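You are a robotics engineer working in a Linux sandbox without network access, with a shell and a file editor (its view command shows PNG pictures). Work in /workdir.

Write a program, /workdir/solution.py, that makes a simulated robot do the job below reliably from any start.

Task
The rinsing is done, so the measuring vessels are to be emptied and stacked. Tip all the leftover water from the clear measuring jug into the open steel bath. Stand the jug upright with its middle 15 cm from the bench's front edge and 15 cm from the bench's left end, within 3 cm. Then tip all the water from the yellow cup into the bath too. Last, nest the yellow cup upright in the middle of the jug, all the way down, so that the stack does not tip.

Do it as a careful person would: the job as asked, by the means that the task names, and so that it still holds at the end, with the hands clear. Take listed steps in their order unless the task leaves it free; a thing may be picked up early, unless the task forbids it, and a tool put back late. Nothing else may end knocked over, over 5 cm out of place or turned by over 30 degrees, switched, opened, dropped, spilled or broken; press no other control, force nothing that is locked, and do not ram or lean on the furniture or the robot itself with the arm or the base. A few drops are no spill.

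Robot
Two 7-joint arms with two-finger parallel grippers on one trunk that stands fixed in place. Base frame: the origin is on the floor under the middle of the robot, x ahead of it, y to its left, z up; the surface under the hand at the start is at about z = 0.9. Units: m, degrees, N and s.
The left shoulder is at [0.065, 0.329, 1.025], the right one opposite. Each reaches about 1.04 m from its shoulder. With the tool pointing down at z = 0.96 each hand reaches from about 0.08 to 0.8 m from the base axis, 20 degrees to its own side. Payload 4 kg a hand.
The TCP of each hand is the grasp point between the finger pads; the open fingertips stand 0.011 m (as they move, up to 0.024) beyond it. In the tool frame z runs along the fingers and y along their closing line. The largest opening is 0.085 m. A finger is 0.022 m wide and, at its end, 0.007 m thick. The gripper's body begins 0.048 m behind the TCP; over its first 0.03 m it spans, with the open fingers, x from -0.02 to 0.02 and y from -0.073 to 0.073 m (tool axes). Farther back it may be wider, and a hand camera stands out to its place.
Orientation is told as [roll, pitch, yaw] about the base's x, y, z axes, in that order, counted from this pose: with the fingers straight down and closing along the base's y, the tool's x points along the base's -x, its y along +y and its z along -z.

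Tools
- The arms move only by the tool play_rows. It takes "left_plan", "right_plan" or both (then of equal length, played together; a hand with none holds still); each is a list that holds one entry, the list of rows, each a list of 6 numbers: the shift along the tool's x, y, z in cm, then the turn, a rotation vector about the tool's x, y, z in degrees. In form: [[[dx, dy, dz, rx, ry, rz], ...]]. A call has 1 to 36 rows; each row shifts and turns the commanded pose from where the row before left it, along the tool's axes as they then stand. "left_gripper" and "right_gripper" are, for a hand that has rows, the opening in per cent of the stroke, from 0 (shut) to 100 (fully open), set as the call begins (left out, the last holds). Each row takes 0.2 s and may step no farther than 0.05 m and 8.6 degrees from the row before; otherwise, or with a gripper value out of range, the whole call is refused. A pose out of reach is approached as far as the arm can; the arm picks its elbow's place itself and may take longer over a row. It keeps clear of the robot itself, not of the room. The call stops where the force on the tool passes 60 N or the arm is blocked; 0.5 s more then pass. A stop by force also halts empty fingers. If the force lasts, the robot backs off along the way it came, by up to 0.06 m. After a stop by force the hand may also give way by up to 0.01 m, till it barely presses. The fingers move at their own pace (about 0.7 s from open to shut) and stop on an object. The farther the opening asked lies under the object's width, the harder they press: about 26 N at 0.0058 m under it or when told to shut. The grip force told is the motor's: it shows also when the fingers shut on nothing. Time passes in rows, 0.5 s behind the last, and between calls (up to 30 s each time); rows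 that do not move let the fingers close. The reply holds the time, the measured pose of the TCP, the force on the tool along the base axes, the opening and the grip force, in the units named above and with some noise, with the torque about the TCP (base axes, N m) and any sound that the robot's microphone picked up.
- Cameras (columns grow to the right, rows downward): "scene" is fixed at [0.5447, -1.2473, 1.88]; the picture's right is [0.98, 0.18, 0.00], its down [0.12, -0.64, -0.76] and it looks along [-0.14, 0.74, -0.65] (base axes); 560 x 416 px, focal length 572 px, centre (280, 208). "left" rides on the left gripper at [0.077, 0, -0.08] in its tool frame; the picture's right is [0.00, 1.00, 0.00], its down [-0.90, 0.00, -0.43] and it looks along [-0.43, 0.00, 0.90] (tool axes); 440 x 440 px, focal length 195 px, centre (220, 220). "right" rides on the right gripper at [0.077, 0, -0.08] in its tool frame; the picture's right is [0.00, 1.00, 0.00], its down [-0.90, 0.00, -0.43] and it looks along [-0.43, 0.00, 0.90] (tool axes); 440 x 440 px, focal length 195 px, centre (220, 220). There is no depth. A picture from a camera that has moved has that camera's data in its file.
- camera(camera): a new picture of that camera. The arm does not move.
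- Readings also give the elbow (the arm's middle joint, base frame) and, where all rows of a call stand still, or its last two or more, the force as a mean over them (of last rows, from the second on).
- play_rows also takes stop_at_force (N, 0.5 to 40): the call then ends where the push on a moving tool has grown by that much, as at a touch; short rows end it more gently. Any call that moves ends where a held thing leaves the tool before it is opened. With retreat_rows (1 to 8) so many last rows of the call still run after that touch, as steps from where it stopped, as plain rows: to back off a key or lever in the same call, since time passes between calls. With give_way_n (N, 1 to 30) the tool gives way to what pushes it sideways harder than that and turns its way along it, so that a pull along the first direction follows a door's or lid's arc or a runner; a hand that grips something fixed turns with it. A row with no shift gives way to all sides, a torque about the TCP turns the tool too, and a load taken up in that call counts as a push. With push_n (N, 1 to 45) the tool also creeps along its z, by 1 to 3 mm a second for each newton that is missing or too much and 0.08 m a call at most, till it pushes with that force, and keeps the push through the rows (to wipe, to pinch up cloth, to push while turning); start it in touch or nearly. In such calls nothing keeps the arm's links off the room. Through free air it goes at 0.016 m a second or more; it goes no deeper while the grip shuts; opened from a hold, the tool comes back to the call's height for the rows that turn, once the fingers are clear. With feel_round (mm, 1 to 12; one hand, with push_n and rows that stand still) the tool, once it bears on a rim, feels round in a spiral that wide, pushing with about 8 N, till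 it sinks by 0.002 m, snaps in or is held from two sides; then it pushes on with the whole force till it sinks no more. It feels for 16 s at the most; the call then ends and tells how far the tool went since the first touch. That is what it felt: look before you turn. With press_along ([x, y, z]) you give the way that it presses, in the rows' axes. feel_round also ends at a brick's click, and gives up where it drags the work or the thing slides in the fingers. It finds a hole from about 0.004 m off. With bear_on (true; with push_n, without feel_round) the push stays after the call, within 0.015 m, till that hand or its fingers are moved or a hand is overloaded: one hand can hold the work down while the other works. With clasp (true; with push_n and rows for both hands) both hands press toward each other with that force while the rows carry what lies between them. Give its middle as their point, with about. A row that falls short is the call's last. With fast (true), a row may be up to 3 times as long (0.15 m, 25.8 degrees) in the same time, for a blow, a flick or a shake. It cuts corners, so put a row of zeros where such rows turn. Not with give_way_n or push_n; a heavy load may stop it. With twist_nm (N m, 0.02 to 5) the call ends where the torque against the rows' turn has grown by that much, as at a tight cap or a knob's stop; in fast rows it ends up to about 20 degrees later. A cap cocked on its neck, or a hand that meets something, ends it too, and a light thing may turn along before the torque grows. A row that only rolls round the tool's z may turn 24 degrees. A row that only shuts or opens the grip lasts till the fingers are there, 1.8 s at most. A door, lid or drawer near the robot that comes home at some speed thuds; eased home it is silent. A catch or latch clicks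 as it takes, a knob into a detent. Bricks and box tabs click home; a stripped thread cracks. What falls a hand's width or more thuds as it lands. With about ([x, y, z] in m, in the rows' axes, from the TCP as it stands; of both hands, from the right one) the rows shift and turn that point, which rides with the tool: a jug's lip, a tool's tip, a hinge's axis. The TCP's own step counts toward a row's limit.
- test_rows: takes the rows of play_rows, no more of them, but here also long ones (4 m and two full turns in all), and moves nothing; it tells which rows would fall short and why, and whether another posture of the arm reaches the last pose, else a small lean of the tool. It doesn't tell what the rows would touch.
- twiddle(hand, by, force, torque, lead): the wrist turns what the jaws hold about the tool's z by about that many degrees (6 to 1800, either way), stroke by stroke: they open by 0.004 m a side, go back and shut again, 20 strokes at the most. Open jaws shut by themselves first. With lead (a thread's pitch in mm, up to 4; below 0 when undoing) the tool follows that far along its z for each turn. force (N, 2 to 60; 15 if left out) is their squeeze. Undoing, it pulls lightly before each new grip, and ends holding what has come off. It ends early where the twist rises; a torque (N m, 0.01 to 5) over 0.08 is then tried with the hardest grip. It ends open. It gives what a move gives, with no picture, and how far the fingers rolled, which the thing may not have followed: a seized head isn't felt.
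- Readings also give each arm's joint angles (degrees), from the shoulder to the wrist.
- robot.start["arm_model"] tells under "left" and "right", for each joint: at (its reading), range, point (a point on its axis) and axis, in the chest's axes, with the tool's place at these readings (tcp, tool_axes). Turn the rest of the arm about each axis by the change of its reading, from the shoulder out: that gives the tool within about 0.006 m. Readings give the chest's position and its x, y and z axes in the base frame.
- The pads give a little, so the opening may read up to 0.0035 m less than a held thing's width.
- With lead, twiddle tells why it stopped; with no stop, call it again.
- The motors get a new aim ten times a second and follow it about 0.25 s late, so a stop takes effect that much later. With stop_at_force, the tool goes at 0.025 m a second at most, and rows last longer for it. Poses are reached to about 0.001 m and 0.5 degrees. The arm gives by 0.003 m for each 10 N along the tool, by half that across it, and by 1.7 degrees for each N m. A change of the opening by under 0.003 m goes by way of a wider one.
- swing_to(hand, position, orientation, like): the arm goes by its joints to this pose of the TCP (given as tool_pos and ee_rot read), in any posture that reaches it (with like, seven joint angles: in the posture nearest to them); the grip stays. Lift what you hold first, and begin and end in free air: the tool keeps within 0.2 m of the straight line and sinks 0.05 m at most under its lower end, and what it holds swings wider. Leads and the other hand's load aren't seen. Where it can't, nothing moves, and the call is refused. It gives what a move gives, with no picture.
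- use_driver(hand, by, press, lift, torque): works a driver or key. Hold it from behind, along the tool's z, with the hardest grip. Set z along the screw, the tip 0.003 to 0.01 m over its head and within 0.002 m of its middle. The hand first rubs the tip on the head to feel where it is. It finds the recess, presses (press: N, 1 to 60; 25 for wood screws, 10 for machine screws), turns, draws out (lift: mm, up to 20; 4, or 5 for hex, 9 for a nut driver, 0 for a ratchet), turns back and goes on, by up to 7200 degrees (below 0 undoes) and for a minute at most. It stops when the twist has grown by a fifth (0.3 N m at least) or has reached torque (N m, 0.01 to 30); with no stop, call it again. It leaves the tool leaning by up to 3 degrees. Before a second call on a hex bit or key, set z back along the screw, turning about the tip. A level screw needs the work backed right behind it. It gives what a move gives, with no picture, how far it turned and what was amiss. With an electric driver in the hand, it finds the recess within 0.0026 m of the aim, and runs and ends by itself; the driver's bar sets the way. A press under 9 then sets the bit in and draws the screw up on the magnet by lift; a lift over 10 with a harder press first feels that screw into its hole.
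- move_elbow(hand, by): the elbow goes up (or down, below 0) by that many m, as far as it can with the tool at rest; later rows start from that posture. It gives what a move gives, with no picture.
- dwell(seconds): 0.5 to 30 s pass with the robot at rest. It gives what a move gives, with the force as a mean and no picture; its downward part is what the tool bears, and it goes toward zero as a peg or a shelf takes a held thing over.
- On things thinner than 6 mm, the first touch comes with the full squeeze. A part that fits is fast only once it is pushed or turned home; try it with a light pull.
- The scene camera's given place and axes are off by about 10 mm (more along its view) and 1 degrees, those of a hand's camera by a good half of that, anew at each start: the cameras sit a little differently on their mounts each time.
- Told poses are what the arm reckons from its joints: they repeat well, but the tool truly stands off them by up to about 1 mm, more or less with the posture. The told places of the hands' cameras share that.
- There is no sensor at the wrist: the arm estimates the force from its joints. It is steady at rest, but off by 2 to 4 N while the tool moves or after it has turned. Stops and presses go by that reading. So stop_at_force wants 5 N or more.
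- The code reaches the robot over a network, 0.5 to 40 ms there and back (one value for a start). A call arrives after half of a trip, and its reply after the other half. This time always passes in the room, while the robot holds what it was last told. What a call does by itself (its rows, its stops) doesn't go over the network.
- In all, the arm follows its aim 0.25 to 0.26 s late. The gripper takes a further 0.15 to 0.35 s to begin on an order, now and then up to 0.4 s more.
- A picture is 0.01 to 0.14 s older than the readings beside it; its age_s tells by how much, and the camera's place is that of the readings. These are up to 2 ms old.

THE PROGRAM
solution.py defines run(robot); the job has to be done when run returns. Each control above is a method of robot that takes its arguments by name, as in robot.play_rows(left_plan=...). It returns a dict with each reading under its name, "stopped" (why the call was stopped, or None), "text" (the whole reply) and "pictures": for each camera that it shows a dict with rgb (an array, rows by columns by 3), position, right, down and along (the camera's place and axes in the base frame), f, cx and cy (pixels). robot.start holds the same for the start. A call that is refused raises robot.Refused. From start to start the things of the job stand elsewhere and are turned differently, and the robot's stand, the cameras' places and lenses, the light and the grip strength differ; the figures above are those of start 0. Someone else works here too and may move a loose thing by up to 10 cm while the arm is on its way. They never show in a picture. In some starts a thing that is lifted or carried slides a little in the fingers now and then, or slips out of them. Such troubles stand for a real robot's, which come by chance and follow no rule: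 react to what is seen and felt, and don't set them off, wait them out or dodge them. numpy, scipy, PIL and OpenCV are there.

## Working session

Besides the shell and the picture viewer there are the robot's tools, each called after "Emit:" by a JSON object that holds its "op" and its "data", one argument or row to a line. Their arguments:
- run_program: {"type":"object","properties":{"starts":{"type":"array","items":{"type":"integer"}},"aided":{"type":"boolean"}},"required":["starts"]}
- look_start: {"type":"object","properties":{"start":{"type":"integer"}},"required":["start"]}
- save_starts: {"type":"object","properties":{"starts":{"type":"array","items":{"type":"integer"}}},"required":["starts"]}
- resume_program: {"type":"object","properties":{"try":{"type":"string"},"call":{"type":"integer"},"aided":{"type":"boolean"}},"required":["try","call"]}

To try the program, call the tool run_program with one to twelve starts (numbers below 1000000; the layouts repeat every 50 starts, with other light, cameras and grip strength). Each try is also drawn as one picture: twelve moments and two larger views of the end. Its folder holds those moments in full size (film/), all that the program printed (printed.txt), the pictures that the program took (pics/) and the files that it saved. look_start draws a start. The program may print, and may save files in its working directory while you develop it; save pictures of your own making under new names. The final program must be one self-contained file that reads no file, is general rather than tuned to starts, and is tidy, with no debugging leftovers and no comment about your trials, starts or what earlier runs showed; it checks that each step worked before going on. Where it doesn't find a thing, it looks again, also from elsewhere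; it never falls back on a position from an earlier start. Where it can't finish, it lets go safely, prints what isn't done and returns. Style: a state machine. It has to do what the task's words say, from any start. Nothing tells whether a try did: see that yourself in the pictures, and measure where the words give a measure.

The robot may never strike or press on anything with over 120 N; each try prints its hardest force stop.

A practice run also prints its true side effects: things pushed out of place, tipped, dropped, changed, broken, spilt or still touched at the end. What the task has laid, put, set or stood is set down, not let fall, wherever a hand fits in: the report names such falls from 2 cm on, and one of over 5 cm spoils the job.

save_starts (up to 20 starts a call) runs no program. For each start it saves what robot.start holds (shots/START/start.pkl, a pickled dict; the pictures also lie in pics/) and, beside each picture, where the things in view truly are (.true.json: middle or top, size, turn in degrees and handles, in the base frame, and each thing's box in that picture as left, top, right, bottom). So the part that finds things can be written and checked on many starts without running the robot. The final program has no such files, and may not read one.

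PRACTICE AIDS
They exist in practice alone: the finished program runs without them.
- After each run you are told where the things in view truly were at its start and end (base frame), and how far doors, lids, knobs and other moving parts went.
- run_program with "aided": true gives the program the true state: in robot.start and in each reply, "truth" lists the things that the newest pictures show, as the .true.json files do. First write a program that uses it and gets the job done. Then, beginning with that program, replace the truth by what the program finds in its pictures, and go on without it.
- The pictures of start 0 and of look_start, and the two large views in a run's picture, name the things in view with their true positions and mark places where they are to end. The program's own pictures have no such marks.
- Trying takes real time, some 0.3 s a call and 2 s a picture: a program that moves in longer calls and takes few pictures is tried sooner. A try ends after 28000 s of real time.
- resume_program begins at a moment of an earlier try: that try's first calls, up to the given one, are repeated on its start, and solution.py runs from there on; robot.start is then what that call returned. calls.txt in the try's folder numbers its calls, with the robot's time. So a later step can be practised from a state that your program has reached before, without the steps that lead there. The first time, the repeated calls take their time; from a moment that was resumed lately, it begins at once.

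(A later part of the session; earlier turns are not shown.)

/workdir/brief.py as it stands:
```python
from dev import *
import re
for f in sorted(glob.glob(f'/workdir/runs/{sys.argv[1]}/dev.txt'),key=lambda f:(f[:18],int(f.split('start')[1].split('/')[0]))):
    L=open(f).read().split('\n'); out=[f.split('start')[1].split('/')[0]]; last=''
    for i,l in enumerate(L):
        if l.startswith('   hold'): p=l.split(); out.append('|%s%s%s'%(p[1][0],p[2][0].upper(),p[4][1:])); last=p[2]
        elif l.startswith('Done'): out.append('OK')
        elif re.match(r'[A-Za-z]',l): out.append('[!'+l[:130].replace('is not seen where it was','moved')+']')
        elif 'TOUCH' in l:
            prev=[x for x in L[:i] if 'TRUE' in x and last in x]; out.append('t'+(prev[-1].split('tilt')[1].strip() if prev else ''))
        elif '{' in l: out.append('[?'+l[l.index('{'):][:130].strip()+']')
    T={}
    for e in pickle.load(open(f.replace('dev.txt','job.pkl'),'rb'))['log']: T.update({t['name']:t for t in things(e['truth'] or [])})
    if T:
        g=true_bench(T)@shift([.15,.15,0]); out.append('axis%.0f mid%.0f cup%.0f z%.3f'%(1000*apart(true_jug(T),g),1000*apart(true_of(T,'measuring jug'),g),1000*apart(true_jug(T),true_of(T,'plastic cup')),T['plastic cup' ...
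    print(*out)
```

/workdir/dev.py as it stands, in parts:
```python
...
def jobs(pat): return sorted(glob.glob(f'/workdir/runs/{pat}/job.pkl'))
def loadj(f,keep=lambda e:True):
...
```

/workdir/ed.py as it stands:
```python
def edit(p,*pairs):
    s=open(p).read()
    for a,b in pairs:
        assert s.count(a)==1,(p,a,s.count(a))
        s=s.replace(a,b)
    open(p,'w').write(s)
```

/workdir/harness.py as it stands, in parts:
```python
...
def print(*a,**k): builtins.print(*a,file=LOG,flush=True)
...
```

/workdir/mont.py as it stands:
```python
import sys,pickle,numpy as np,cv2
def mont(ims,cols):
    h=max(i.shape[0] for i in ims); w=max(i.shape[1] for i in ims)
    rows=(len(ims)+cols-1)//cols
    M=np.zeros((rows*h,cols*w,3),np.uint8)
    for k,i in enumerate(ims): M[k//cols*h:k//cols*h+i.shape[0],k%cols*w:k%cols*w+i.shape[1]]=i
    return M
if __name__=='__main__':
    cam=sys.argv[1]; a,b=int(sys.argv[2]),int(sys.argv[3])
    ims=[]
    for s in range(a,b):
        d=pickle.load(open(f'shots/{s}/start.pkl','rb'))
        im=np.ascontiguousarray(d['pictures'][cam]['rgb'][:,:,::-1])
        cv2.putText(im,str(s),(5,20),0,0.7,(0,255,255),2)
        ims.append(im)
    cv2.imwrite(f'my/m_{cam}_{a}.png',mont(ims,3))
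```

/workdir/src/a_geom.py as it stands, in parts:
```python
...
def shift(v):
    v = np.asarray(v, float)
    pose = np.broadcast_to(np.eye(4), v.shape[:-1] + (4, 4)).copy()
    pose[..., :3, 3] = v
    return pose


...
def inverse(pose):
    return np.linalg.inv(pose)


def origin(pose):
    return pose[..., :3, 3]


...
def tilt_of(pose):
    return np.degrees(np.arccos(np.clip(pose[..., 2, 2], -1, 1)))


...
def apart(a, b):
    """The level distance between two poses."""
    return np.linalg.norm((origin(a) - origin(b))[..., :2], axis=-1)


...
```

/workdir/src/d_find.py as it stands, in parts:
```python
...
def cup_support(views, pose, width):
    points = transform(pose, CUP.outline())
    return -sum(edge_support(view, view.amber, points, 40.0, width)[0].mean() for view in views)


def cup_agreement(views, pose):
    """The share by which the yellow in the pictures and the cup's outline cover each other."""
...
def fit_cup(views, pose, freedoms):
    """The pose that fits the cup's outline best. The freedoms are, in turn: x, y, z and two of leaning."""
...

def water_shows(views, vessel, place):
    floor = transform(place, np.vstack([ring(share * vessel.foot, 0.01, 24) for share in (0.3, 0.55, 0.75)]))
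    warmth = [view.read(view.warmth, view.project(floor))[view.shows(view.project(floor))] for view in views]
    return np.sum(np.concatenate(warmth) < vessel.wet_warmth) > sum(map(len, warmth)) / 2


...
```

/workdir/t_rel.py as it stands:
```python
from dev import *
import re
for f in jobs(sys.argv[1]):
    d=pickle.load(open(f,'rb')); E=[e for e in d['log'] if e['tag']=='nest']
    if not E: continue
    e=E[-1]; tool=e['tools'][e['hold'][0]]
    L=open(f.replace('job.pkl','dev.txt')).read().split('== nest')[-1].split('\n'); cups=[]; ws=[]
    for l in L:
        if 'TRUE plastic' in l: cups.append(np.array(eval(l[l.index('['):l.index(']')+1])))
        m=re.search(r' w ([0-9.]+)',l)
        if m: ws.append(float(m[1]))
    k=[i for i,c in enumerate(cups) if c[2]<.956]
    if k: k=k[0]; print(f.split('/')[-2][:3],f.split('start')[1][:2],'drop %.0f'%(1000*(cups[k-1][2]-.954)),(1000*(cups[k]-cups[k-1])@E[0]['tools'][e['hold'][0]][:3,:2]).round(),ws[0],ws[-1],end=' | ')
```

Emit:
{"op": "run_program", "data": {
  "starts": [31,32,25,28,35,36,37,38,39,34,9,6],
  "aided": true
}}

```text
start 31: the program ran to its end; ended at 275 s after 127 calls; force stops 0; side effects: none; picture: runs/015_start31/film.png
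truly, at the start (base frame, m): measuring jug middle [0.559, -0.061, 0.972], turned -45.0 degrees; ultrasonic bath middle [0.563, 0.249, 0.99], turned -43.0 degrees; plastic cup middle [0.79, -0.353, 0.95], turned -154.0 degrees; ultrasonic bath timer knob middle [0.522, 0.156, 0.932], turned to 0.0 degrees (shut 0.0, open 270.0); sealant tin middle [0.682, 0.464, 0.925], turned -45.0 degrees; sealant tin middle [0.752, 0.393, 0.925], turned -45.0 degrees
truly, at the end (base frame, m): measuring jug middle [0.456, 0.084, 0.972], turned -45.0 degrees; ultrasonic bath middle [0.563, 0.249, 0.99], turned -43.0 degrees; fitting bench top top [1.329, -0.509, 0.9], turned -45.0 degrees; plastic cup middle [0.445, 0.093, 0.954], turned -72.0 degrees
truly, parts that move: ultrasonic bath timer knob turns from 0 (shut) to 270 (open) degrees: 0 at the start, 0 to 0 on the way, 0 at the end; tester lid turns from 0 (shut) to 100 (open) degrees: -0 at the start, -0 to -0 on the way, -0 at the end; green test button slides from 0 (shut) to 4 (open) mm: -0 at the start, -0 to -0 on the way, -0 at the end; ultrasonic bath power button slides from 0 (shut) to 2 (open) mm: -0 at the start, -0 to -0 on the way, -0 at the end; tester power switch turns from 0 (shut) to 90 (open) degrees: 0 at the start, 0 to 0 on the way, 0 at the end; left fitting bench drawer slides from 0 (shut) to 465 (open) mm: 0 at the start, 0 to 0 on the way, 0 at the end; gauge needle turns from 0 (shut) to 270 (open) degrees: 0 at the start, 0 to 0 on the way, 0 at the end

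start 32: the program ran to its end; ended at 249 s after 109 calls; force stops 0; side effects: none; picture: runs/015_start32/film.png
truly, at the start (base frame, m): measuring jug middle [0.518, -0.053, 0.972], turned -45.0 degrees; ultrasonic bath middle [0.964, 0.22, 0.99], turned 135.0 degrees; plastic cup middle [0.751, -0.296, 0.95], turned -62.0 degrees
truly, at the end (base frame, m): measuring jug middle [0.486, 0.124, 0.972], turned -30.0 degrees; ultrasonic bath middle [0.964, 0.22, 0.99], turned 135.0 degrees; fitting bench top top [1.365, -0.474, 0.9], turned -45.0 degrees; plastic cup middle [0.473, 0.131, 0.954], turned -128.0 degrees
truly, parts that move: tester lid turns from 0 (shut) to 100 (open) degrees: -0 at the start, -0 to -0 on the way, -0 at the end; green test button slides from 0 (shut) to 4 (open) mm: -0 at the start, -0 to -0 on the way, -0 at the end; tester power switch turns from 0 (shut) to 90 (open) degrees: 0 at the start, 0 to 0 on the way, 0 at the end; left fitting bench drawer slides from 0 (shut) to 465 (open) mm: 0 at the start, 0 to 0 on the way, 0 at the end

start 25: the program ran to its end; ended at 284 s after 127 calls; force stops 0; side effects: none; picture: runs/015_start25/film.png
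truly, at the start (base frame, m): measuring jug middle [0.544, -0.07, 0.972], turned -45.0 degrees; ultrasonic bath middle [0.869, 0.133, 0.99], turned 27.0 degrees; plastic cup middle [0.665, -0.203, 0.95], turned -113.0 degrees
truly, at the end (base frame, m): measuring jug middle [0.525, 0.089, 0.972], turned -46.0 degrees; ultrasonic bath middle [0.869, 0.133, 0.99], turned 27.0 degrees; fitting bench top top [1.4, -0.509, 0.9], turned -45.0 degrees; plastic cup middle [0.516, 0.1, 0.954], turned 177.0 degrees
truly, parts that move: ultrasonic bath timer knob turns from 0 (shut) to 270 (open) degrees: 0 at the start, 0 to 0 on the way, 0 at the end; tester lid turns from 0 (shut) to 100 (open) degrees: -0 at the start, -0 to -0 on the way, -0 at the end; ultrasonic bath power button slides from 0 (shut) to 2 (open) mm: -0 at the start, -0 to -0 on the way, -0 at the end; green test button slides from 0 (shut) to 4 (open) mm: -0 at the start, -0 to -0 on the way, -0 at the end; tester power switch turns from 0 (shut) to 90 (open) degrees: 0 at the start, 0 to 0 on the way, 0 at the end; left fitting bench drawer slides from 0 (shut) to 465 (open) mm: 0 at the start, 0 to 0 on the way, 0 at the end

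start 28: the program ran to its end; ended at 256 s after 108 calls; force stops 0; side effects: none; picture: runs/015_start28/film.png
truly, at the start (base frame, m): measuring jug middle [0.652, -0.16, 0.972], turned -45.0 degrees; ultrasonic bath middle [0.761, 0.09, 0.99], turned 119.0 degrees; plastic cup middle [0.851, -0.433, 0.95], turned -132.0 degrees; sealant tin middle [0.771, 0.375, 0.925], turned -45.0 degrees
truly, at the end (base frame, m): measuring jug middle [0.498, 0.053, 0.972], turned -49.0 degrees; ultrasonic bath middle [0.761, 0.09, 0.99], turned 119.0 degrees; fitting bench top top [1.365, -0.544, 0.9], turned -45.0 degrees; plastic cup middle [0.489, 0.065, 0.954], turned -114.0 degrees
truly, parts that move: tester lid turns from 0 (shut) to 100 (open) degrees: -0 at the start, -0 to -0 on the way, -0 at the end; green test button slides from 0 (shut) to 4 (open) mm: -0 at the start, -0 to -0 on the way, -0 at the end; left fitting bench drawer slides from 0 (shut) to 465 (open) mm: 0 at the start, 0 to 0 on the way, 0 at the end; tester power switch turns from 0 (shut) to 90 (open) degrees: 0 at the start, 0 to 0 on the way, 0 at the end; gauge needle turns from 0 (shut) to 270 (open) degrees: 0 at the start, 0 to 0 on the way, 0 at the end

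start 35: the program ran to its end; ended at 247 s after 110 calls; force stops 0; side effects: none; picture: runs/015_start35/film.png
truly, at the start (base frame, m): measuring jug middle [0.527, 0.052, 0.972], turned -45.0 degrees; ultrasonic bath middle [0.763, 0.164, 0.99], turned -167.0 degrees; plastic cup middle [0.723, -0.31, 0.95], turned -31.0 degrees; sealant tin middle [0.639, 0.507, 0.925], turned -45.0 degrees; tester lid middle [0.784, -0.114, 0.995], turned to -0.0 degrees (shut 0.0, open 100.0); green test button middle [0.837, -0.245, 0.959], slid to -0.0 (shut 0.0, open 0.004); ultrasonic bath timer knob middle [0.709, 0.25, 0.932], turned to 0.0 degrees (shut 0.0, open 270.0); sealant tin middle [0.709, 0.436, 0.925], turned -45.0 degrees; tester power switch middle [0.901, -0.23, 0.974], turned to 0.0 degrees (shut 0.0, open 90.0)
truly, at the end (base frame, m): measuring jug middle [0.419, 0.114, 0.972], turned -50.0 degrees; ultrasonic bath middle [0.763, 0.164, 0.99], turned -167.0 degrees; fitting bench top top [1.294, -0.474, 0.9], turned -45.0 degrees; plastic cup middle [0.408, 0.126, 0.954], turned -138.0 degrees; sealant tin middle [0.639, 0.507, 0.925], turned -45.0 degrees
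truly, parts that move: tester lid turns from 0 (shut) to 100 (open) degrees: -0 at the start, -0 to -0 on the way, -0 at the end; green test button slides from 0 (shut) to 4 (open) mm: -0 at the start, -0 to -0 on the way, -0 at the end; ultrasonic bath timer knob turns from 0 (shut) to 270 (open) degrees: 0 at the start, 0 to 0 on the way, 0 at the end; tester power switch turns from 0 (shut) to 90 (open) degrees: 0 at the start, 0 to 0 on the way, 0 at the end; left fitting bench drawer slides from 0 (shut) to 465 (open) mm: 0 at the start, 0 to 0 on the way, 0 at the end; gauge needle turns from 0 (shut) to 270 (open) degrees: 0 at the start, 0 to 0 on the way, 0 at the end; ultrasonic bath power button slides from 0 (shut) to 2 (open) mm: -0 at the start, -0 to -0 on the way, -0 at the end

start 36: the program ran to its end; ended at 340 s after 158 calls; force stops 0; side effects: beaker tipped; picture: runs/015_start36/film.png
truly, at the start (base frame, m): measuring jug middle [0.455, 0.227, 0.972], turned -45.0 degrees; ultrasonic bath middle [0.721, 0.259, 0.99], turned -43.0 degrees; plastic cup middle [0.679, -0.122, 0.95], turned -46.0 degrees; ultrasonic bath timer knob middle [0.68, 0.165, 0.932], turned to 0.0 degrees (shut 0.0, open 270.0); sealant tin middle [0.724, 0.492, 0.925], turned -45.0 degrees
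truly, at the end (base frame, m): measuring jug middle [0.485, 0.115, 0.972], turned -72.0 degrees; ultrasonic bath middle [0.721, 0.259, 0.99], turned -43.0 degrees; fitting bench top top [1.365, -0.474, 0.9], turned -45.0 degrees; plastic cup middle [0.681, -0.091, 0.932], turned -70.0 degrees
truly, parts that move: ultrasonic bath timer knob turns from 0 (shut) to 270 (open) degrees: 0 at the start, 0 to 0 on the way, 0 at the end; ultrasonic bath power button slides from 0 (shut) to 2 (open) mm: -0 at the start, -0 to -0 on the way, -0 at the end; tester lid turns from 0 (shut) to 100 (open) degrees: -0 at the start, -0 to -0 on the way, -0 at the end; green test button slides from 0 (shut) to 4 (open) mm: -0 at the start, -0 to -0 on the way, -0 at the end; tester power switch turns from 0 (shut) to 90 (open) degrees: 0 at the start, 0 to 0 on the way, 0 at the end; left fitting bench drawer slides from 0 (shut) to 465 (open) mm: 0 at the start, 0 to 0 on the way, 0 at the end

start 37: the program ran to its end; ended at 240 s after 110 calls; force stops 0; side effects: none; picture: runs/015_start37/film.png
truly, at the start (base frame, m): measuring jug middle [0.373, -0.123, 0.972], turned -90.0 degrees; ultrasonic bath middle [0.658, -0.403, 0.99], turned 116.0 degrees; plastic cup middle [0.307, -0.733, 0.95], turned -36.0 degrees; tester lid middle [0.473, -0.635, 0.995], turned to -0.0 degrees (shut 0.0, open 100.0); left fitting bench drawer middle [0.447, -0.511, 0.777], slid to 0.0 (shut 0.0, open 0.465)
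truly, at the end (base frame, m): measuring jug middle [0.379, -0.21, 0.972], turned -122.0 degrees; ultrasonic bath middle [0.658, -0.403, 0.99], turned 116.0 degrees; fitting bench top top [0.58, -1.25, 0.9], turned -90.0 degrees; plastic cup middle [0.388, -0.197, 0.954], turned -151.0 degrees; tester lid middle [0.473, -0.635, 0.995], turned to -0.0 degrees (shut 0.0, open 100.0); green test button middle [0.418, -0.765, 0.959], slid to -0.0 (shut 0.0, open 0.004); tester power switch middle [0.475, -0.8, 0.974], turned to 0.0 degrees (shut 0.0, open 90.0)
truly, parts that move: tester lid turns from 0 (shut) to 100 (open) degrees: -0 at the start, -0 to -0 on the way, -0 at the end; left fitting bench drawer slides from 0 (shut) to 465 (open) mm: 0 at the start, 0 to 0 on the way, 0 at the end; green test button slides from 0 (shut) to 4 (open) mm: -0 at the start, -0 to -0 on the way, -0 at the end; tester power switch turns from 0 (shut) to 90 (open) degrees: 0 at the start, 0 to 0 on the way, 0 at the end; gauge needle turns from 0 (shut) to 270 (open) degrees: 0 at the start, 0 to 0 on the way, 0 at the end; ultrasonic bath power button slides from 0 (shut) to 2 (open) mm: -0 at the start, -0 to -0 on the way, -0 at the end

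start 38: the program ran to its end; ended at 256 s after 119 calls; force stops 0; side effects: none; picture: runs/015_start38/film.png
truly, at the start (base frame, m): measuring jug middle [0.511, 0.063, 0.972], turned -45.0 degrees; ultrasonic bath middle [0.704, 0.184, 0.99], turned 144.0 degrees; plastic cup middle [0.742, -0.326, 0.95], turned 74.0 degrees; sealant tin middle [0.672, 0.473, 0.925], turned -45.0 degrees; sealant tin middle [0.743, 0.402, 0.925], turned -45.0 degrees
truly, at the end (base frame, m): measuring jug middle [0.454, 0.08, 0.972], turned -47.0 degrees; ultrasonic bath middle [0.704, 0.184, 0.99], turned 144.0 degrees; fitting bench top top [1.329, -0.509, 0.9], turned -45.0 degrees; plastic cup middle [0.443, 0.092, 0.954], turned 136.0 degrees
truly, parts that move: tester lid turns from 0 (shut) to 100 (open) degrees: -0 at the start, -0 to -0 on the way, -0 at the end; green test button slides from 0 (shut) to 4 (open) mm: -0 at the start, -0 to -0 on the way, -0 at the end; tester power switch turns from 0 (shut) to 90 (open) degrees: 0 at the start, 0 to 0 on the way, 0 at the end; ultrasonic bath timer knob turns from 0 (shut) to 270 (open) degrees: 0 at the start, 0 to 0 on the way, 0 at the end; left fitting bench drawer slides from 0 (shut) to 465 (open) mm: 0 at the start, 0 to 0 on the way, 0 at the end; gauge needle turns from 0 (shut) to 270 (open) degrees: 0 at the start, 0 to 0 on the way, 0 at the end

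start 39: the program ran to its end; ended at 246 s after 108 calls; force stops 0; side effects: none; picture: runs/015_start39/film.png
truly, at the start (base frame, m): measuring jug middle [0.411, 0.089, 0.972], turned -45.0 degrees; ultrasonic bath middle [0.795, 0.101, 0.99], turned -158.0 degrees; plastic cup middle [0.599, -0.146, 0.95], turned 56.0 degrees; sealant tin middle [0.686, 0.46, 0.925], turned -45.0 degrees; ultrasonic bath timer knob middle [0.727, 0.177, 0.932], turned to 0.0 degrees (shut 0.0, open 270.0); sealant tin middle [0.757, 0.389, 0.925], turned -45.0 degrees
truly, at the end (base frame, m): measuring jug middle [0.46, 0.083, 0.972], turned -15.0 degrees; ultrasonic bath middle [0.795, 0.101, 0.99], turned -158.0 degrees; fitting bench top top [1.329, -0.509, 0.9], turned -45.0 degrees; plastic cup middle [0.446, 0.085, 0.954], turned -90.0 degrees
truly, parts that move: ultrasonic bath timer knob turns from 0 (shut) to 270 (open) degrees: 0 at the start, 0 to 0 on the way, 0 at the end; ultrasonic bath power button slides from 0 (shut) to 2 (open) mm: -0 at the start, -0 to -0 on the way, -0 at the end; tester lid turns from 0 (shut) to 100 (open) degrees: -0 at the start, -0 to -0 on the way, -0 at the end; green test button slides from 0 (shut) to 4 (open) mm: -0 at the start, -0 to -0 on the way, -0 at the end; tester power switch turns from 0 (shut) to 90 (open) degrees: 0 at the start, 0 to 0 on the way, 0 at the end; left fitting bench drawer slides from 0 (shut) to 465 (open) mm: 0 at the start, 0 to 0 on the way, 0 at the end

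start 34: the program ran to its end; ended at 247 s after 109 calls; force stops 0; side effects: none; picture: runs/015_start34/film.png
truly, at the start (base frame, m): measuring jug middle [0.605, -0.199, 0.972], turned -45.0 degrees; ultrasonic bath middle [0.684, 0.22, 0.99], turned -46.0 degrees; plastic cup middle [0.865, -0.391, 0.95], turned 125.0 degrees; ultrasonic bath timer knob middle [0.638, 0.128, 0.932], turned to 0.0 degrees (shut 0.0, open 270.0); sealant tin middle [0.726, 0.373, 0.925], turned -45.0 degrees; ultrasonic bath power button middle [0.685, 0.089, 0.926], slid to -0.0 (shut 0.0, open 0.002)
truly, at the end (base frame, m): measuring jug middle [0.491, 0.05, 0.972], turned -37.0 degrees; ultrasonic bath middle [0.684, 0.22, 0.99], turned -46.0 degrees; fitting bench top top [1.365, -0.544, 0.9], turned -45.0 degrees; plastic cup middle [0.478, 0.061, 0.954], turned -122.0 degrees
truly, parts that move: ultrasonic bath timer knob turns from 0 (shut) to 270 (open) degrees: 0 at the start, 0 to 0 on the way, 0 at the end; ultrasonic bath power button slides from 0 (shut) to 2 (open) mm: -0 at the start, -0 to -0 on the way, -0 at the end; tester lid turns from 0 (shut) to 100 (open) degrees: -0 at the start, -0 to -0 on the way, -0 at the end; green test button slides from 0 (shut) to 4 (open) mm: -0 at the start, -0 to -0 on the way, -0 at the end; left fitting bench drawer slides from 0 (shut) to 465 (open) mm: 0 at the start, 0 to 0 on the way, 0 at the end; tester power switch turns from 0 (shut) to 90 (open) degrees: 0 at the start, 0 to 0 on the way, 0 at the end; gauge needle turns from 0 (shut) to 270 (open) degrees: 0 at the start, 0 to 0 on the way, 0 at the end

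start 9: the program ran to its end; ended at 250 s after 108 calls; force stops 0; side effects: none; picture: runs/015_start9/film.png
truly, at the start (base frame, m): measuring jug middle [0.356, 0.115, 0.972], turned -45.0 degrees; ultrasonic bath middle [0.739, 0.148, 0.99], turned -129.0 degrees; plastic cup middle [0.719, -0.269, 0.95], turned 60.0 degrees; ultrasonic bath timer knob middle [0.643, 0.182, 0.932], turned to 0.0 degrees (shut 0.0, open 270.0); sealant tin middle [0.675, 0.47, 0.925], turned -45.0 degrees; sealant tin middle [0.746, 0.4, 0.925], turned -45.0 degrees
truly, at the end (base frame, m): measuring jug middle [0.452, 0.081, 0.972], turned -46.0 degrees; ultrasonic bath middle [0.739, 0.148, 0.99], turned -129.0 degrees; fitting bench top top [1.329, -0.509, 0.9], turned -45.0 degrees; plastic cup middle [0.44, 0.093, 0.954], turned -59.0 degrees
truly, parts that move: ultrasonic bath timer knob turns from 0 (shut) to 270 (open) degrees: 0 at the start, 0 to 0 on the way, 0 at the end; tester lid turns from 0 (shut) to 100 (open) degrees: -0 at the start, -0 to -0 on the way, -0 at the end; green test button slides from 0 (shut) to 4 (open) mm: -0 at the start, -0 to -0 on the way, -0 at the end; tester power switch turns from 0 (shut) to 90 (open) degrees: 0 at the start, 0 to 0 on the way, 0 at the end; ultrasonic bath power button slides from 0 (shut) to 2 (open) mm: -0 at the start, -0 to -0 on the way, -0 at the end; left fitting bench drawer slides from 0 (shut) to 465 (open) mm: 0 at the start, 0 to 0 on the way, 0 at the end

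start 6: the program ran to its end; ended at 263 s after 108 calls; force stops 0; side effects: none; picture: runs/015_start6/film.png
truly, at the start (base frame, m): measuring jug middle [0.426, 0.113, 0.972], turned -45.0 degrees; ultrasonic bath middle [0.925, 0.167, 0.99], turned -74.0 degrees; plastic cup middle [0.66, -0.08, 0.95], turned -49.0 degrees
truly, at the end (base frame, m): measuring jug middle [0.529, 0.088, 0.972], turned -15.0 degrees; ultrasonic bath middle [0.925, 0.167, 0.99], turned -74.0 degrees; fitting bench top top [1.4, -0.509, 0.9], turned -45.0 degrees; plastic cup middle [0.518, 0.092, 0.954], turned -178.0 degrees
truly, parts that move: ultrasonic bath timer knob turns from 0 (shut) to 270 (open) degrees: 0 at the start, 0 to 0 on the way, 0 at the end; ultrasonic bath power button slides from 0 (shut) to 2 (open) mm: -0 at the start, -0 to -0 on the way, -0 at the end; tester lid turns from 0 (shut) to 100 (open) degrees: -0 at the start, -0 to -0 on the way, -0 at the end; green test button slides from 0 (shut) to 4 (open) mm: -0 at the start, -0 to -0 on the way, -0 at the end; tester power switch turns from 0 (shut) to 90 (open) degrees: 0 at the start, 0 to 0 on the way, 0 at the end; left fitting bench drawer slides from 0 (shut) to 465 (open) mm: 0 at the start, 0 to 0 on the way, 0 at the end
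```

```bash
cd /workdir && python brief.py '015*'; python t_rel.py '015*'
```

```text
6 |lJ40 t3 |lC65 t1 |lC0 t0 OK axis2 mid14 cup3 z0.954
9 |lJ28 t1 |lC52 t0 |lC0 t0 OK axis4 mid13 cup2 z0.954
25 |lJ40 t8 |lJ28 t1 |lC52 t2 |lC0 t0 OK axis8 mid9 cup1 z0.954
28 |lJ28 t3 |rC52 t3 |lC0 t0 OK axis10 mid17 cup1 z0.954
31 |lJ28 t7 |lJ28 t1 |rC52 t8 |rC0 t0 OK axis3 mid14 cup2 z0.954
32 |lJ40 t1 |lC65 t2 |lC0 t0 OK axis9 mid6 cup1 z0.954
34 |lJ28 t2 |rC52 t4 |rC0 t0 OK axis3 mid12 cup2 z0.954
35 |lJ28 t2 |lC65 t0 |lC0 t0 OK axis2 mid16 cup1 z0.954
36 |lJ28 t1 |rC65 t4 t4 [!SET_DOWN: something is in the way under the cup] t8 t8 [!SET_DOWN: something is in the way under the cup] t8 t7 [!SET_DOWN: something is in the way under the cup] t8 t8 [!SET_DOWN: something is in the way under the cup] t8 t7 [!SET_DOWN: something is in the way under the cup] t7 t7 [!SET_DOWN: something is in the way under the cup] t8 t8 [!SET_DOWN: something is in the way under the cup] t9 t9 [!SET_DOWN: something is in the way under the cup] t9 t9 [!SET_DOWN: something is in the way under the cup] t9 t9 [!SET_DOWN: something is in the way under the cup] t9 t9 [!SET_DOWN: something is in the way under the cup] t9 t8 [!SET_DOWN: something is in the way under the cup] t8 t8 [!SET_DOWN: something is in the way under the cup] t8 t8 [!SET_DOWN: something is in the way under the cup] t9 t8 [!SET_DOWN: something is in the way under the cup] t9 t9 [!SET_DOWN: something is in the way under the cup] t86 [!Not done: emptying the cup, nesting the cup in the jug.] axis2 mid13 cup298 z0.932
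37 |rJ28 t2 |rC52 t0 |rC0 t0 OK axis7 mid10 cup1 z0.954
38 |lJ28 t2 |rC52 t0 |rC0 [!TAKE: the cup moved] |rC0 t1 OK axis2 mid15 cup1 z0.954
39 |lJ28 t3 |lC52 t1 |lC0 t1 OK axis5 mid17 cup2 z0.954
015 25 drop 11 [-0. -1.] 0.0736 0.074 | 015 28 drop 14 [ 0. -1.] 0.0721 0.0745 | 015 31 drop 11 [-1.  1.] 0.0735 0.0738 | 015 32 drop 11 [ 0. -0.] 0.0732 0.0744 | 015 34 drop 11 [-1. -2.] 0.0736 0.074 | 015 35 drop 12 [-1.  1.] 0.0724 0.0745 | 015 37 drop 11 [0. 0.] 0.0733 0.0739 | 015 38 drop 12 [-1.  0.] 0.0734 0.0745 | 015 39 drop 12 [-0.  1.] 0.0728 0.0748 | 015 6/ drop 11 [ 1. -1.] 0.0724 0.074 | 015 9/ drop 12 [-0. -0.] 0.0728 0.0744 | 
```

```bash
cd /workdir && grep -m1 -A42 'hold right cup' runs/015_start36/dev.txt | grep -v 'swing'| cut -c1-110; grep -A70 let_go runs/015_start36/dev.txt | tail -12 | cut -c1-150; cat t_clut*.py | head -30
```

```text
   hold right cup a180 s65 at [ 0.6801 -0.123 ] goal [0.4836 0.1246] 1.1s
== take
   54 play_ r t146 [0.6795, -0.1275, 1.1802] F [-2.6, -0.4, 1.2] w 0.0851  
   55 play_ r t148 [0.6802, -0.1277, 1.0323] F [-2.4, -0.1, 1.1] w 0.0851  
   56 cam right
   57 play_ r t152 [0.6786, -0.1278, 0.9759] F [-0.7, -0.2, 0.2] w 0.0851  
   58 cam right
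   59 play_ r t153 [0.6784, -0.1279, 0.9762] F [-0.3, 0.1, 0.6] w 0.07  
   60 play_ r t155 [0.6791, -0.1279, 1.0106] F [-0.5, 0.1, -2.0] w 0.072  
      TRUE plastic cup [0.675, -0.126, 0.957] -45.0 tilt 5 
== pour
   62 play_ r t162 [0.6799, 0.2924, 1.1847] F [-0.7, 0.2, -1.4] w 0.072  
      TRUE plastic cup [0.659, 0.317, 1.141] -104.0 tilt 37 
   63 cam scene
   64 cam left
   65 cam right
   66 play_ r t170 [0.6925, 0.2785, 1.1585] F [-0.1, 1.1, 0.2] w 0.072  
      TRUE plastic cup [0.656, 0.319, 1.158] -135.0 tilt 91 
   67 play_ r t174 [0.7038, 0.2659, 1.1677] F [-2.6, 1.6, -1.0] w 0.072  
      TRUE plastic cup [0.67, 0.304, 1.19] -152.0 tilt 115 
   68 dwell r t177 [0.7037, 0.266, 1.168] F [-2.4, 1.0, -0.4] w 0.072  
   69 play_ r t183 [0.6792, 0.292, 1.1833] F [0.3, -0.6, -0.9] w 0.072  
      TRUE plastic cup [0.659, 0.316, 1.139] -105.0 tilt 36 
== set_down
   71 play_ r t189 [0.6274, 0.0656, 1.01] F [-1.0, 0.0, -0.5] w 0.072  
      TRUE plastic cup [0.624, 0.068, 0.957] -30.0 tilt 4 
   72 play_ r t191 [0.627, 0.0659, 1.0053] F [-0.2, 2.3, 1.2] w 0.072 stopped in row 7 (right hand): TOUCH 
      TRUE plastic cup [0.623, 0.068, 0.952] -30.0 tilt 4 
   73 play_ r t192 [0.6269, 0.0657, 1.0053] F [0.4, -1.3, 1.6] w 0.072 stopped in row 4 (right hand): TOUCH 
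SET_DOWN: something is in the way under the cup
== recover
   74 play_ r t193 [0.627, 0.0646, 1.01] F [0.5, -1.2, -0.8] w 0.072  
      TRUE plastic cup [0.623, 0.066, 0.956] -30.0 tilt 4 
== set_down
   76 play_ r t198 [0.6267, 0.0149, 1.0113] F [0.6, -1.4, 0.1] w 0.0716  
      TRUE plastic cup [0.623, 0.014, 0.958] -29.0 tilt 8 
   77 play_ r t200 [0.6263, 0.0152, 1.0063] F [0.8, -0.3, 1.8] w 0.0716 stopped in row 8 (right hand): TOUCH 
      TRUE plastic cup [0.623, 0.014, 0.953] -29.0 tilt 8 
   78 play_ r t201 [0.6267, 0.0153, 1.0063] F [-0.2, 0.2, 0.3] w 0.0716 stopped in row 5 (right hand): TOUCH 
SET_DOWN: something is in the way under the cup
== recover
   79 play_ r t202 [0.6268, 0.015, 1.0106] F [-0.5, -0.3, -0.8] w 0.0716  
   151 play_ r t325 [0.701, -0.01, 1.0101] F [0.5, 0.2, -0.7] w 0.0716  
      TRUE plastic cup [0.696, -0.014, 0.955] -41.0 tilt 10 
   152 play_ r t328 [0.6514, -0.0591, 1.0163] F [-0.8, -0.5, 5.2] w 0.0652  
      TRUE plastic cup [0.657, -0.06, 0.956] -27.0 tilt 23 
   153 play_ r t330 [0.6263, -0.0715, 1.0033] F [1.3, -0.3, -0.1] w 0.0137 stopped in row 7 (right hand): the held thing left the tool; the commanded 
      TRUE plastic cup [0.681, -0.091, 0.932] -69.0 tilt 86 
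   154 play_ r t332 [0.6255, -0.0705, 0.9693] F [-0.3, -1.2, 0.2] w 0.0 stopped in row 10 (right hand): TOUCH 
   155 play_ r t334 [0.6267, -0.0715, 0.9694] F [0.9, -0.8, -0.2] w 0.0848  
   156 play_ r t337 [0.5798, -0.092, 1.1802] F [0.4, -0.8, 0.1] w 0.0848  
   157 cam right
   158 swing r t340 [0.4401, -0.4414, 1.2856] F [0.5, -1.0, -0.2] w 0.0848  
Not done: emptying the cup, nesting the cup in the jug.cat: 't_clut*.py': No such file or directory
```

View /workdir/runs/015_start36/film.png

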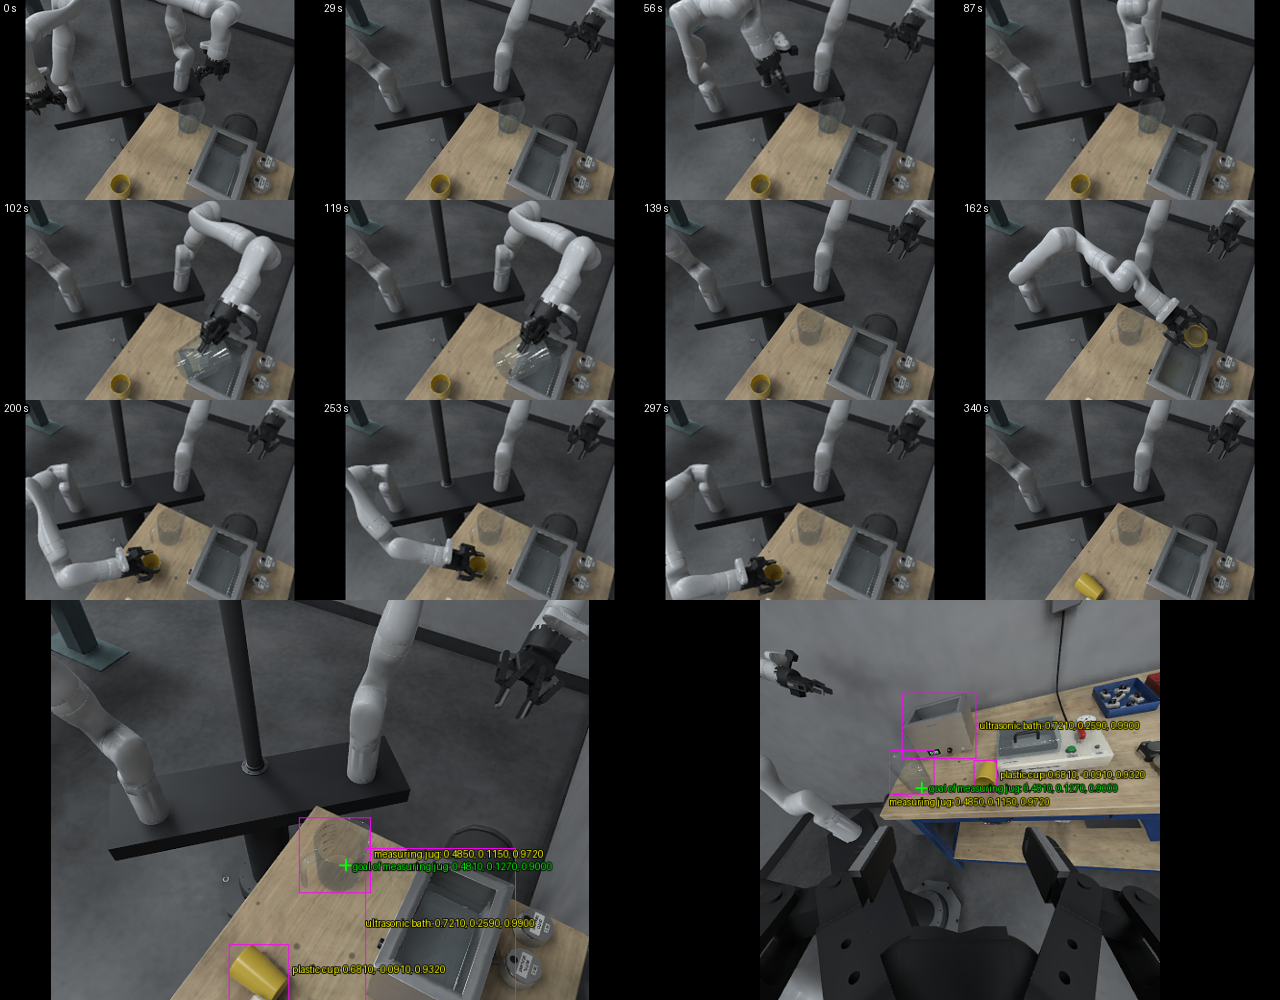

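```bash
cd /workdir && cat > t_in2.py <<'E'
from dev import *
from multiprocessing import Pool
def one(f):
    V,B=loadj(f,lambda e:e['tag'] in('take',) and e['hold'] and e['name']==e['hold'][0] and e['hold'][1]=='cup' and e['widths'][e['hold'][0]]<.076)
    out=[]
    for v in V:
        h,n,g=v.e['hold']; p=v.e['tools'][h]@inverse(g); r=['s%.0f'%(180-tilt_of(g))]
        for dz in (0,.007,.014,.028):
            p0=shift(dz*Z)@p; q=fit_cup([v],p0,5); r.append('%.2f/%2.0f'%(cup_agreement([v],p0),1000*np.linalg.norm(origin(q@g)-origin(p0@g))))
        out.append(' '.join(r))
    return ' | '.join(out)
if __name__=='__main__': print(*Pool(2).map(one,jobs(sys.argv[1])),sep='\n')
E
python t_in2.py '0[01][09]*'
```

```text
s52 0.98/ 2 0.89/ 5 0.87/12 0.82/ 3 | s0 0.96/ 1 0.96/ 8 0.94/15 0.91/29
s65 0.89/ 4 0.87/11 0.82/18 0.68/ 5 | s0 0.97/ 1 0.96/ 7 0.94/14 0.91/28
s52 0.95/ 2 0.88/ 5 0.85/12 0.80/26 | s0 0.97/ 1 0.95/ 7 0.94/14 0.90/28
s65 0.94/ 3 0.88/ 5 0.84/12 0.70/26 | s0 0.97/ 2 0.95/ 6 0.94/13 0.91/ 5
s65 0.90/ 4 0.86/10 0.81/17 0.66/ 4 | s0 0.94/ 2 0.93/ 6 0.92/13 0.90/13
s65 0.88/ 5 0.83/12 0.78/19 0.64/ 6 | s0 0.96/ 1 0.95/ 7 0.95/15 0.91/28
s65 0.91/ 2 0.88/ 9 0.86/16 0.74/30 | s0 0.96/ 1 0.94/ 8 0.92/15 0.89/29
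s40 0.96/ 2 0.91/ 5 0.88/12 0.82/ 7 | s0 0.98/ 1 0.96/ 6 0.94/ 9 0.91/ 3
s65 0.92/ 2 0.83/ 4 0.78/16 0.66/27 | s0 0.98/ 3 0.94/ 5 0.92/12 0.88/ 5
s65 0.89/ 2 0.86/ 6 0.85/13 0.74/27 | s0 0.97/ 2 0.95/ 6 0.93/11 0.89/ 4
s65 0.68/ 8 0.64/32 0.61/10 0.52/ 7
s52 0.93/ 3 0.90/ 5 0.86/12 0.82/ 7 | s0 0.96/ 2 0.93/ 9 0.90/16 0.87/ 4
```

```bash
cd /workdir && python - <<'E'
from ed import edit
edit('src/d_find.py',('def water_shows(','''def find_held_cup(views, expected):
    """The pose of the cup in the fingers, where it may have sunk or turned."""
    fits = [fit_cup(views, shift(-sunk * Z) @ expected, 5) for sunk in (0.0, 0.012, 0.024, 0.036)]
    return max(fits, key=lambda pose: cup_support(views, pose, 1.0))


def water_shows('''))
edit('t_in2.py',("q=fit_cup([v],p0,5); r.append('%.2f/%2.0f'%(cup_agreement([v],p0),","q=find_held_cup([v],p0); r.append('%2.0f/%2.0f'%(1000*apart(q,p0),"))
E
time python t_in2.py '0[01][09]*'
```

```text
s52 25/ 3  3/ 5  3/12  3/26 | s0  2/ 1  2/ 8  2/15  2/29
s65  6/ 4  2/10  2/17  2/31 | s0  2/ 1  2/ 7  1/14  1/28
s52  0/ 2  0/ 5  0/12  0/26 | s0  2/ 1  2/ 7  2/14  2/28
s65  4/ 3  4/ 5  4/12  4/26 | s0  2/ 2  2/ 6  2/13  2/27
s65  6/ 4  6/10  6/17  6/31 | s0  4/ 2  4/ 6  4/13  4/27
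s65  2/ 5  2/12  2/19  2/33 | s0  0/ 1  0/ 8  0/15  0/29
s65  3/ 2  3/ 9  3/16  3/30 | s0  1/ 1  1/ 8  1/15  1/29
s40  6/ 2  8/ 5  8/12  8/26 | s0  1/ 1  1/ 6  1/13  1/27
s65  7/ 2  7/ 9  7/16  7/30 | s0  3/ 3  3/ 5  3/12  3/26
s65  2/ 2  2/ 6  2/13  2/27 | s0  2/ 2  2/ 6  2/13  2/27
s65  9/ 8  9/11  9/17 16/37
s52  5/ 3  5/ 5  5/12  5/25 | s0  1/ 2  1/ 9  1/16  1/30
real	0m25.914s
user	0m50.082s
sys	0m0.634s
```

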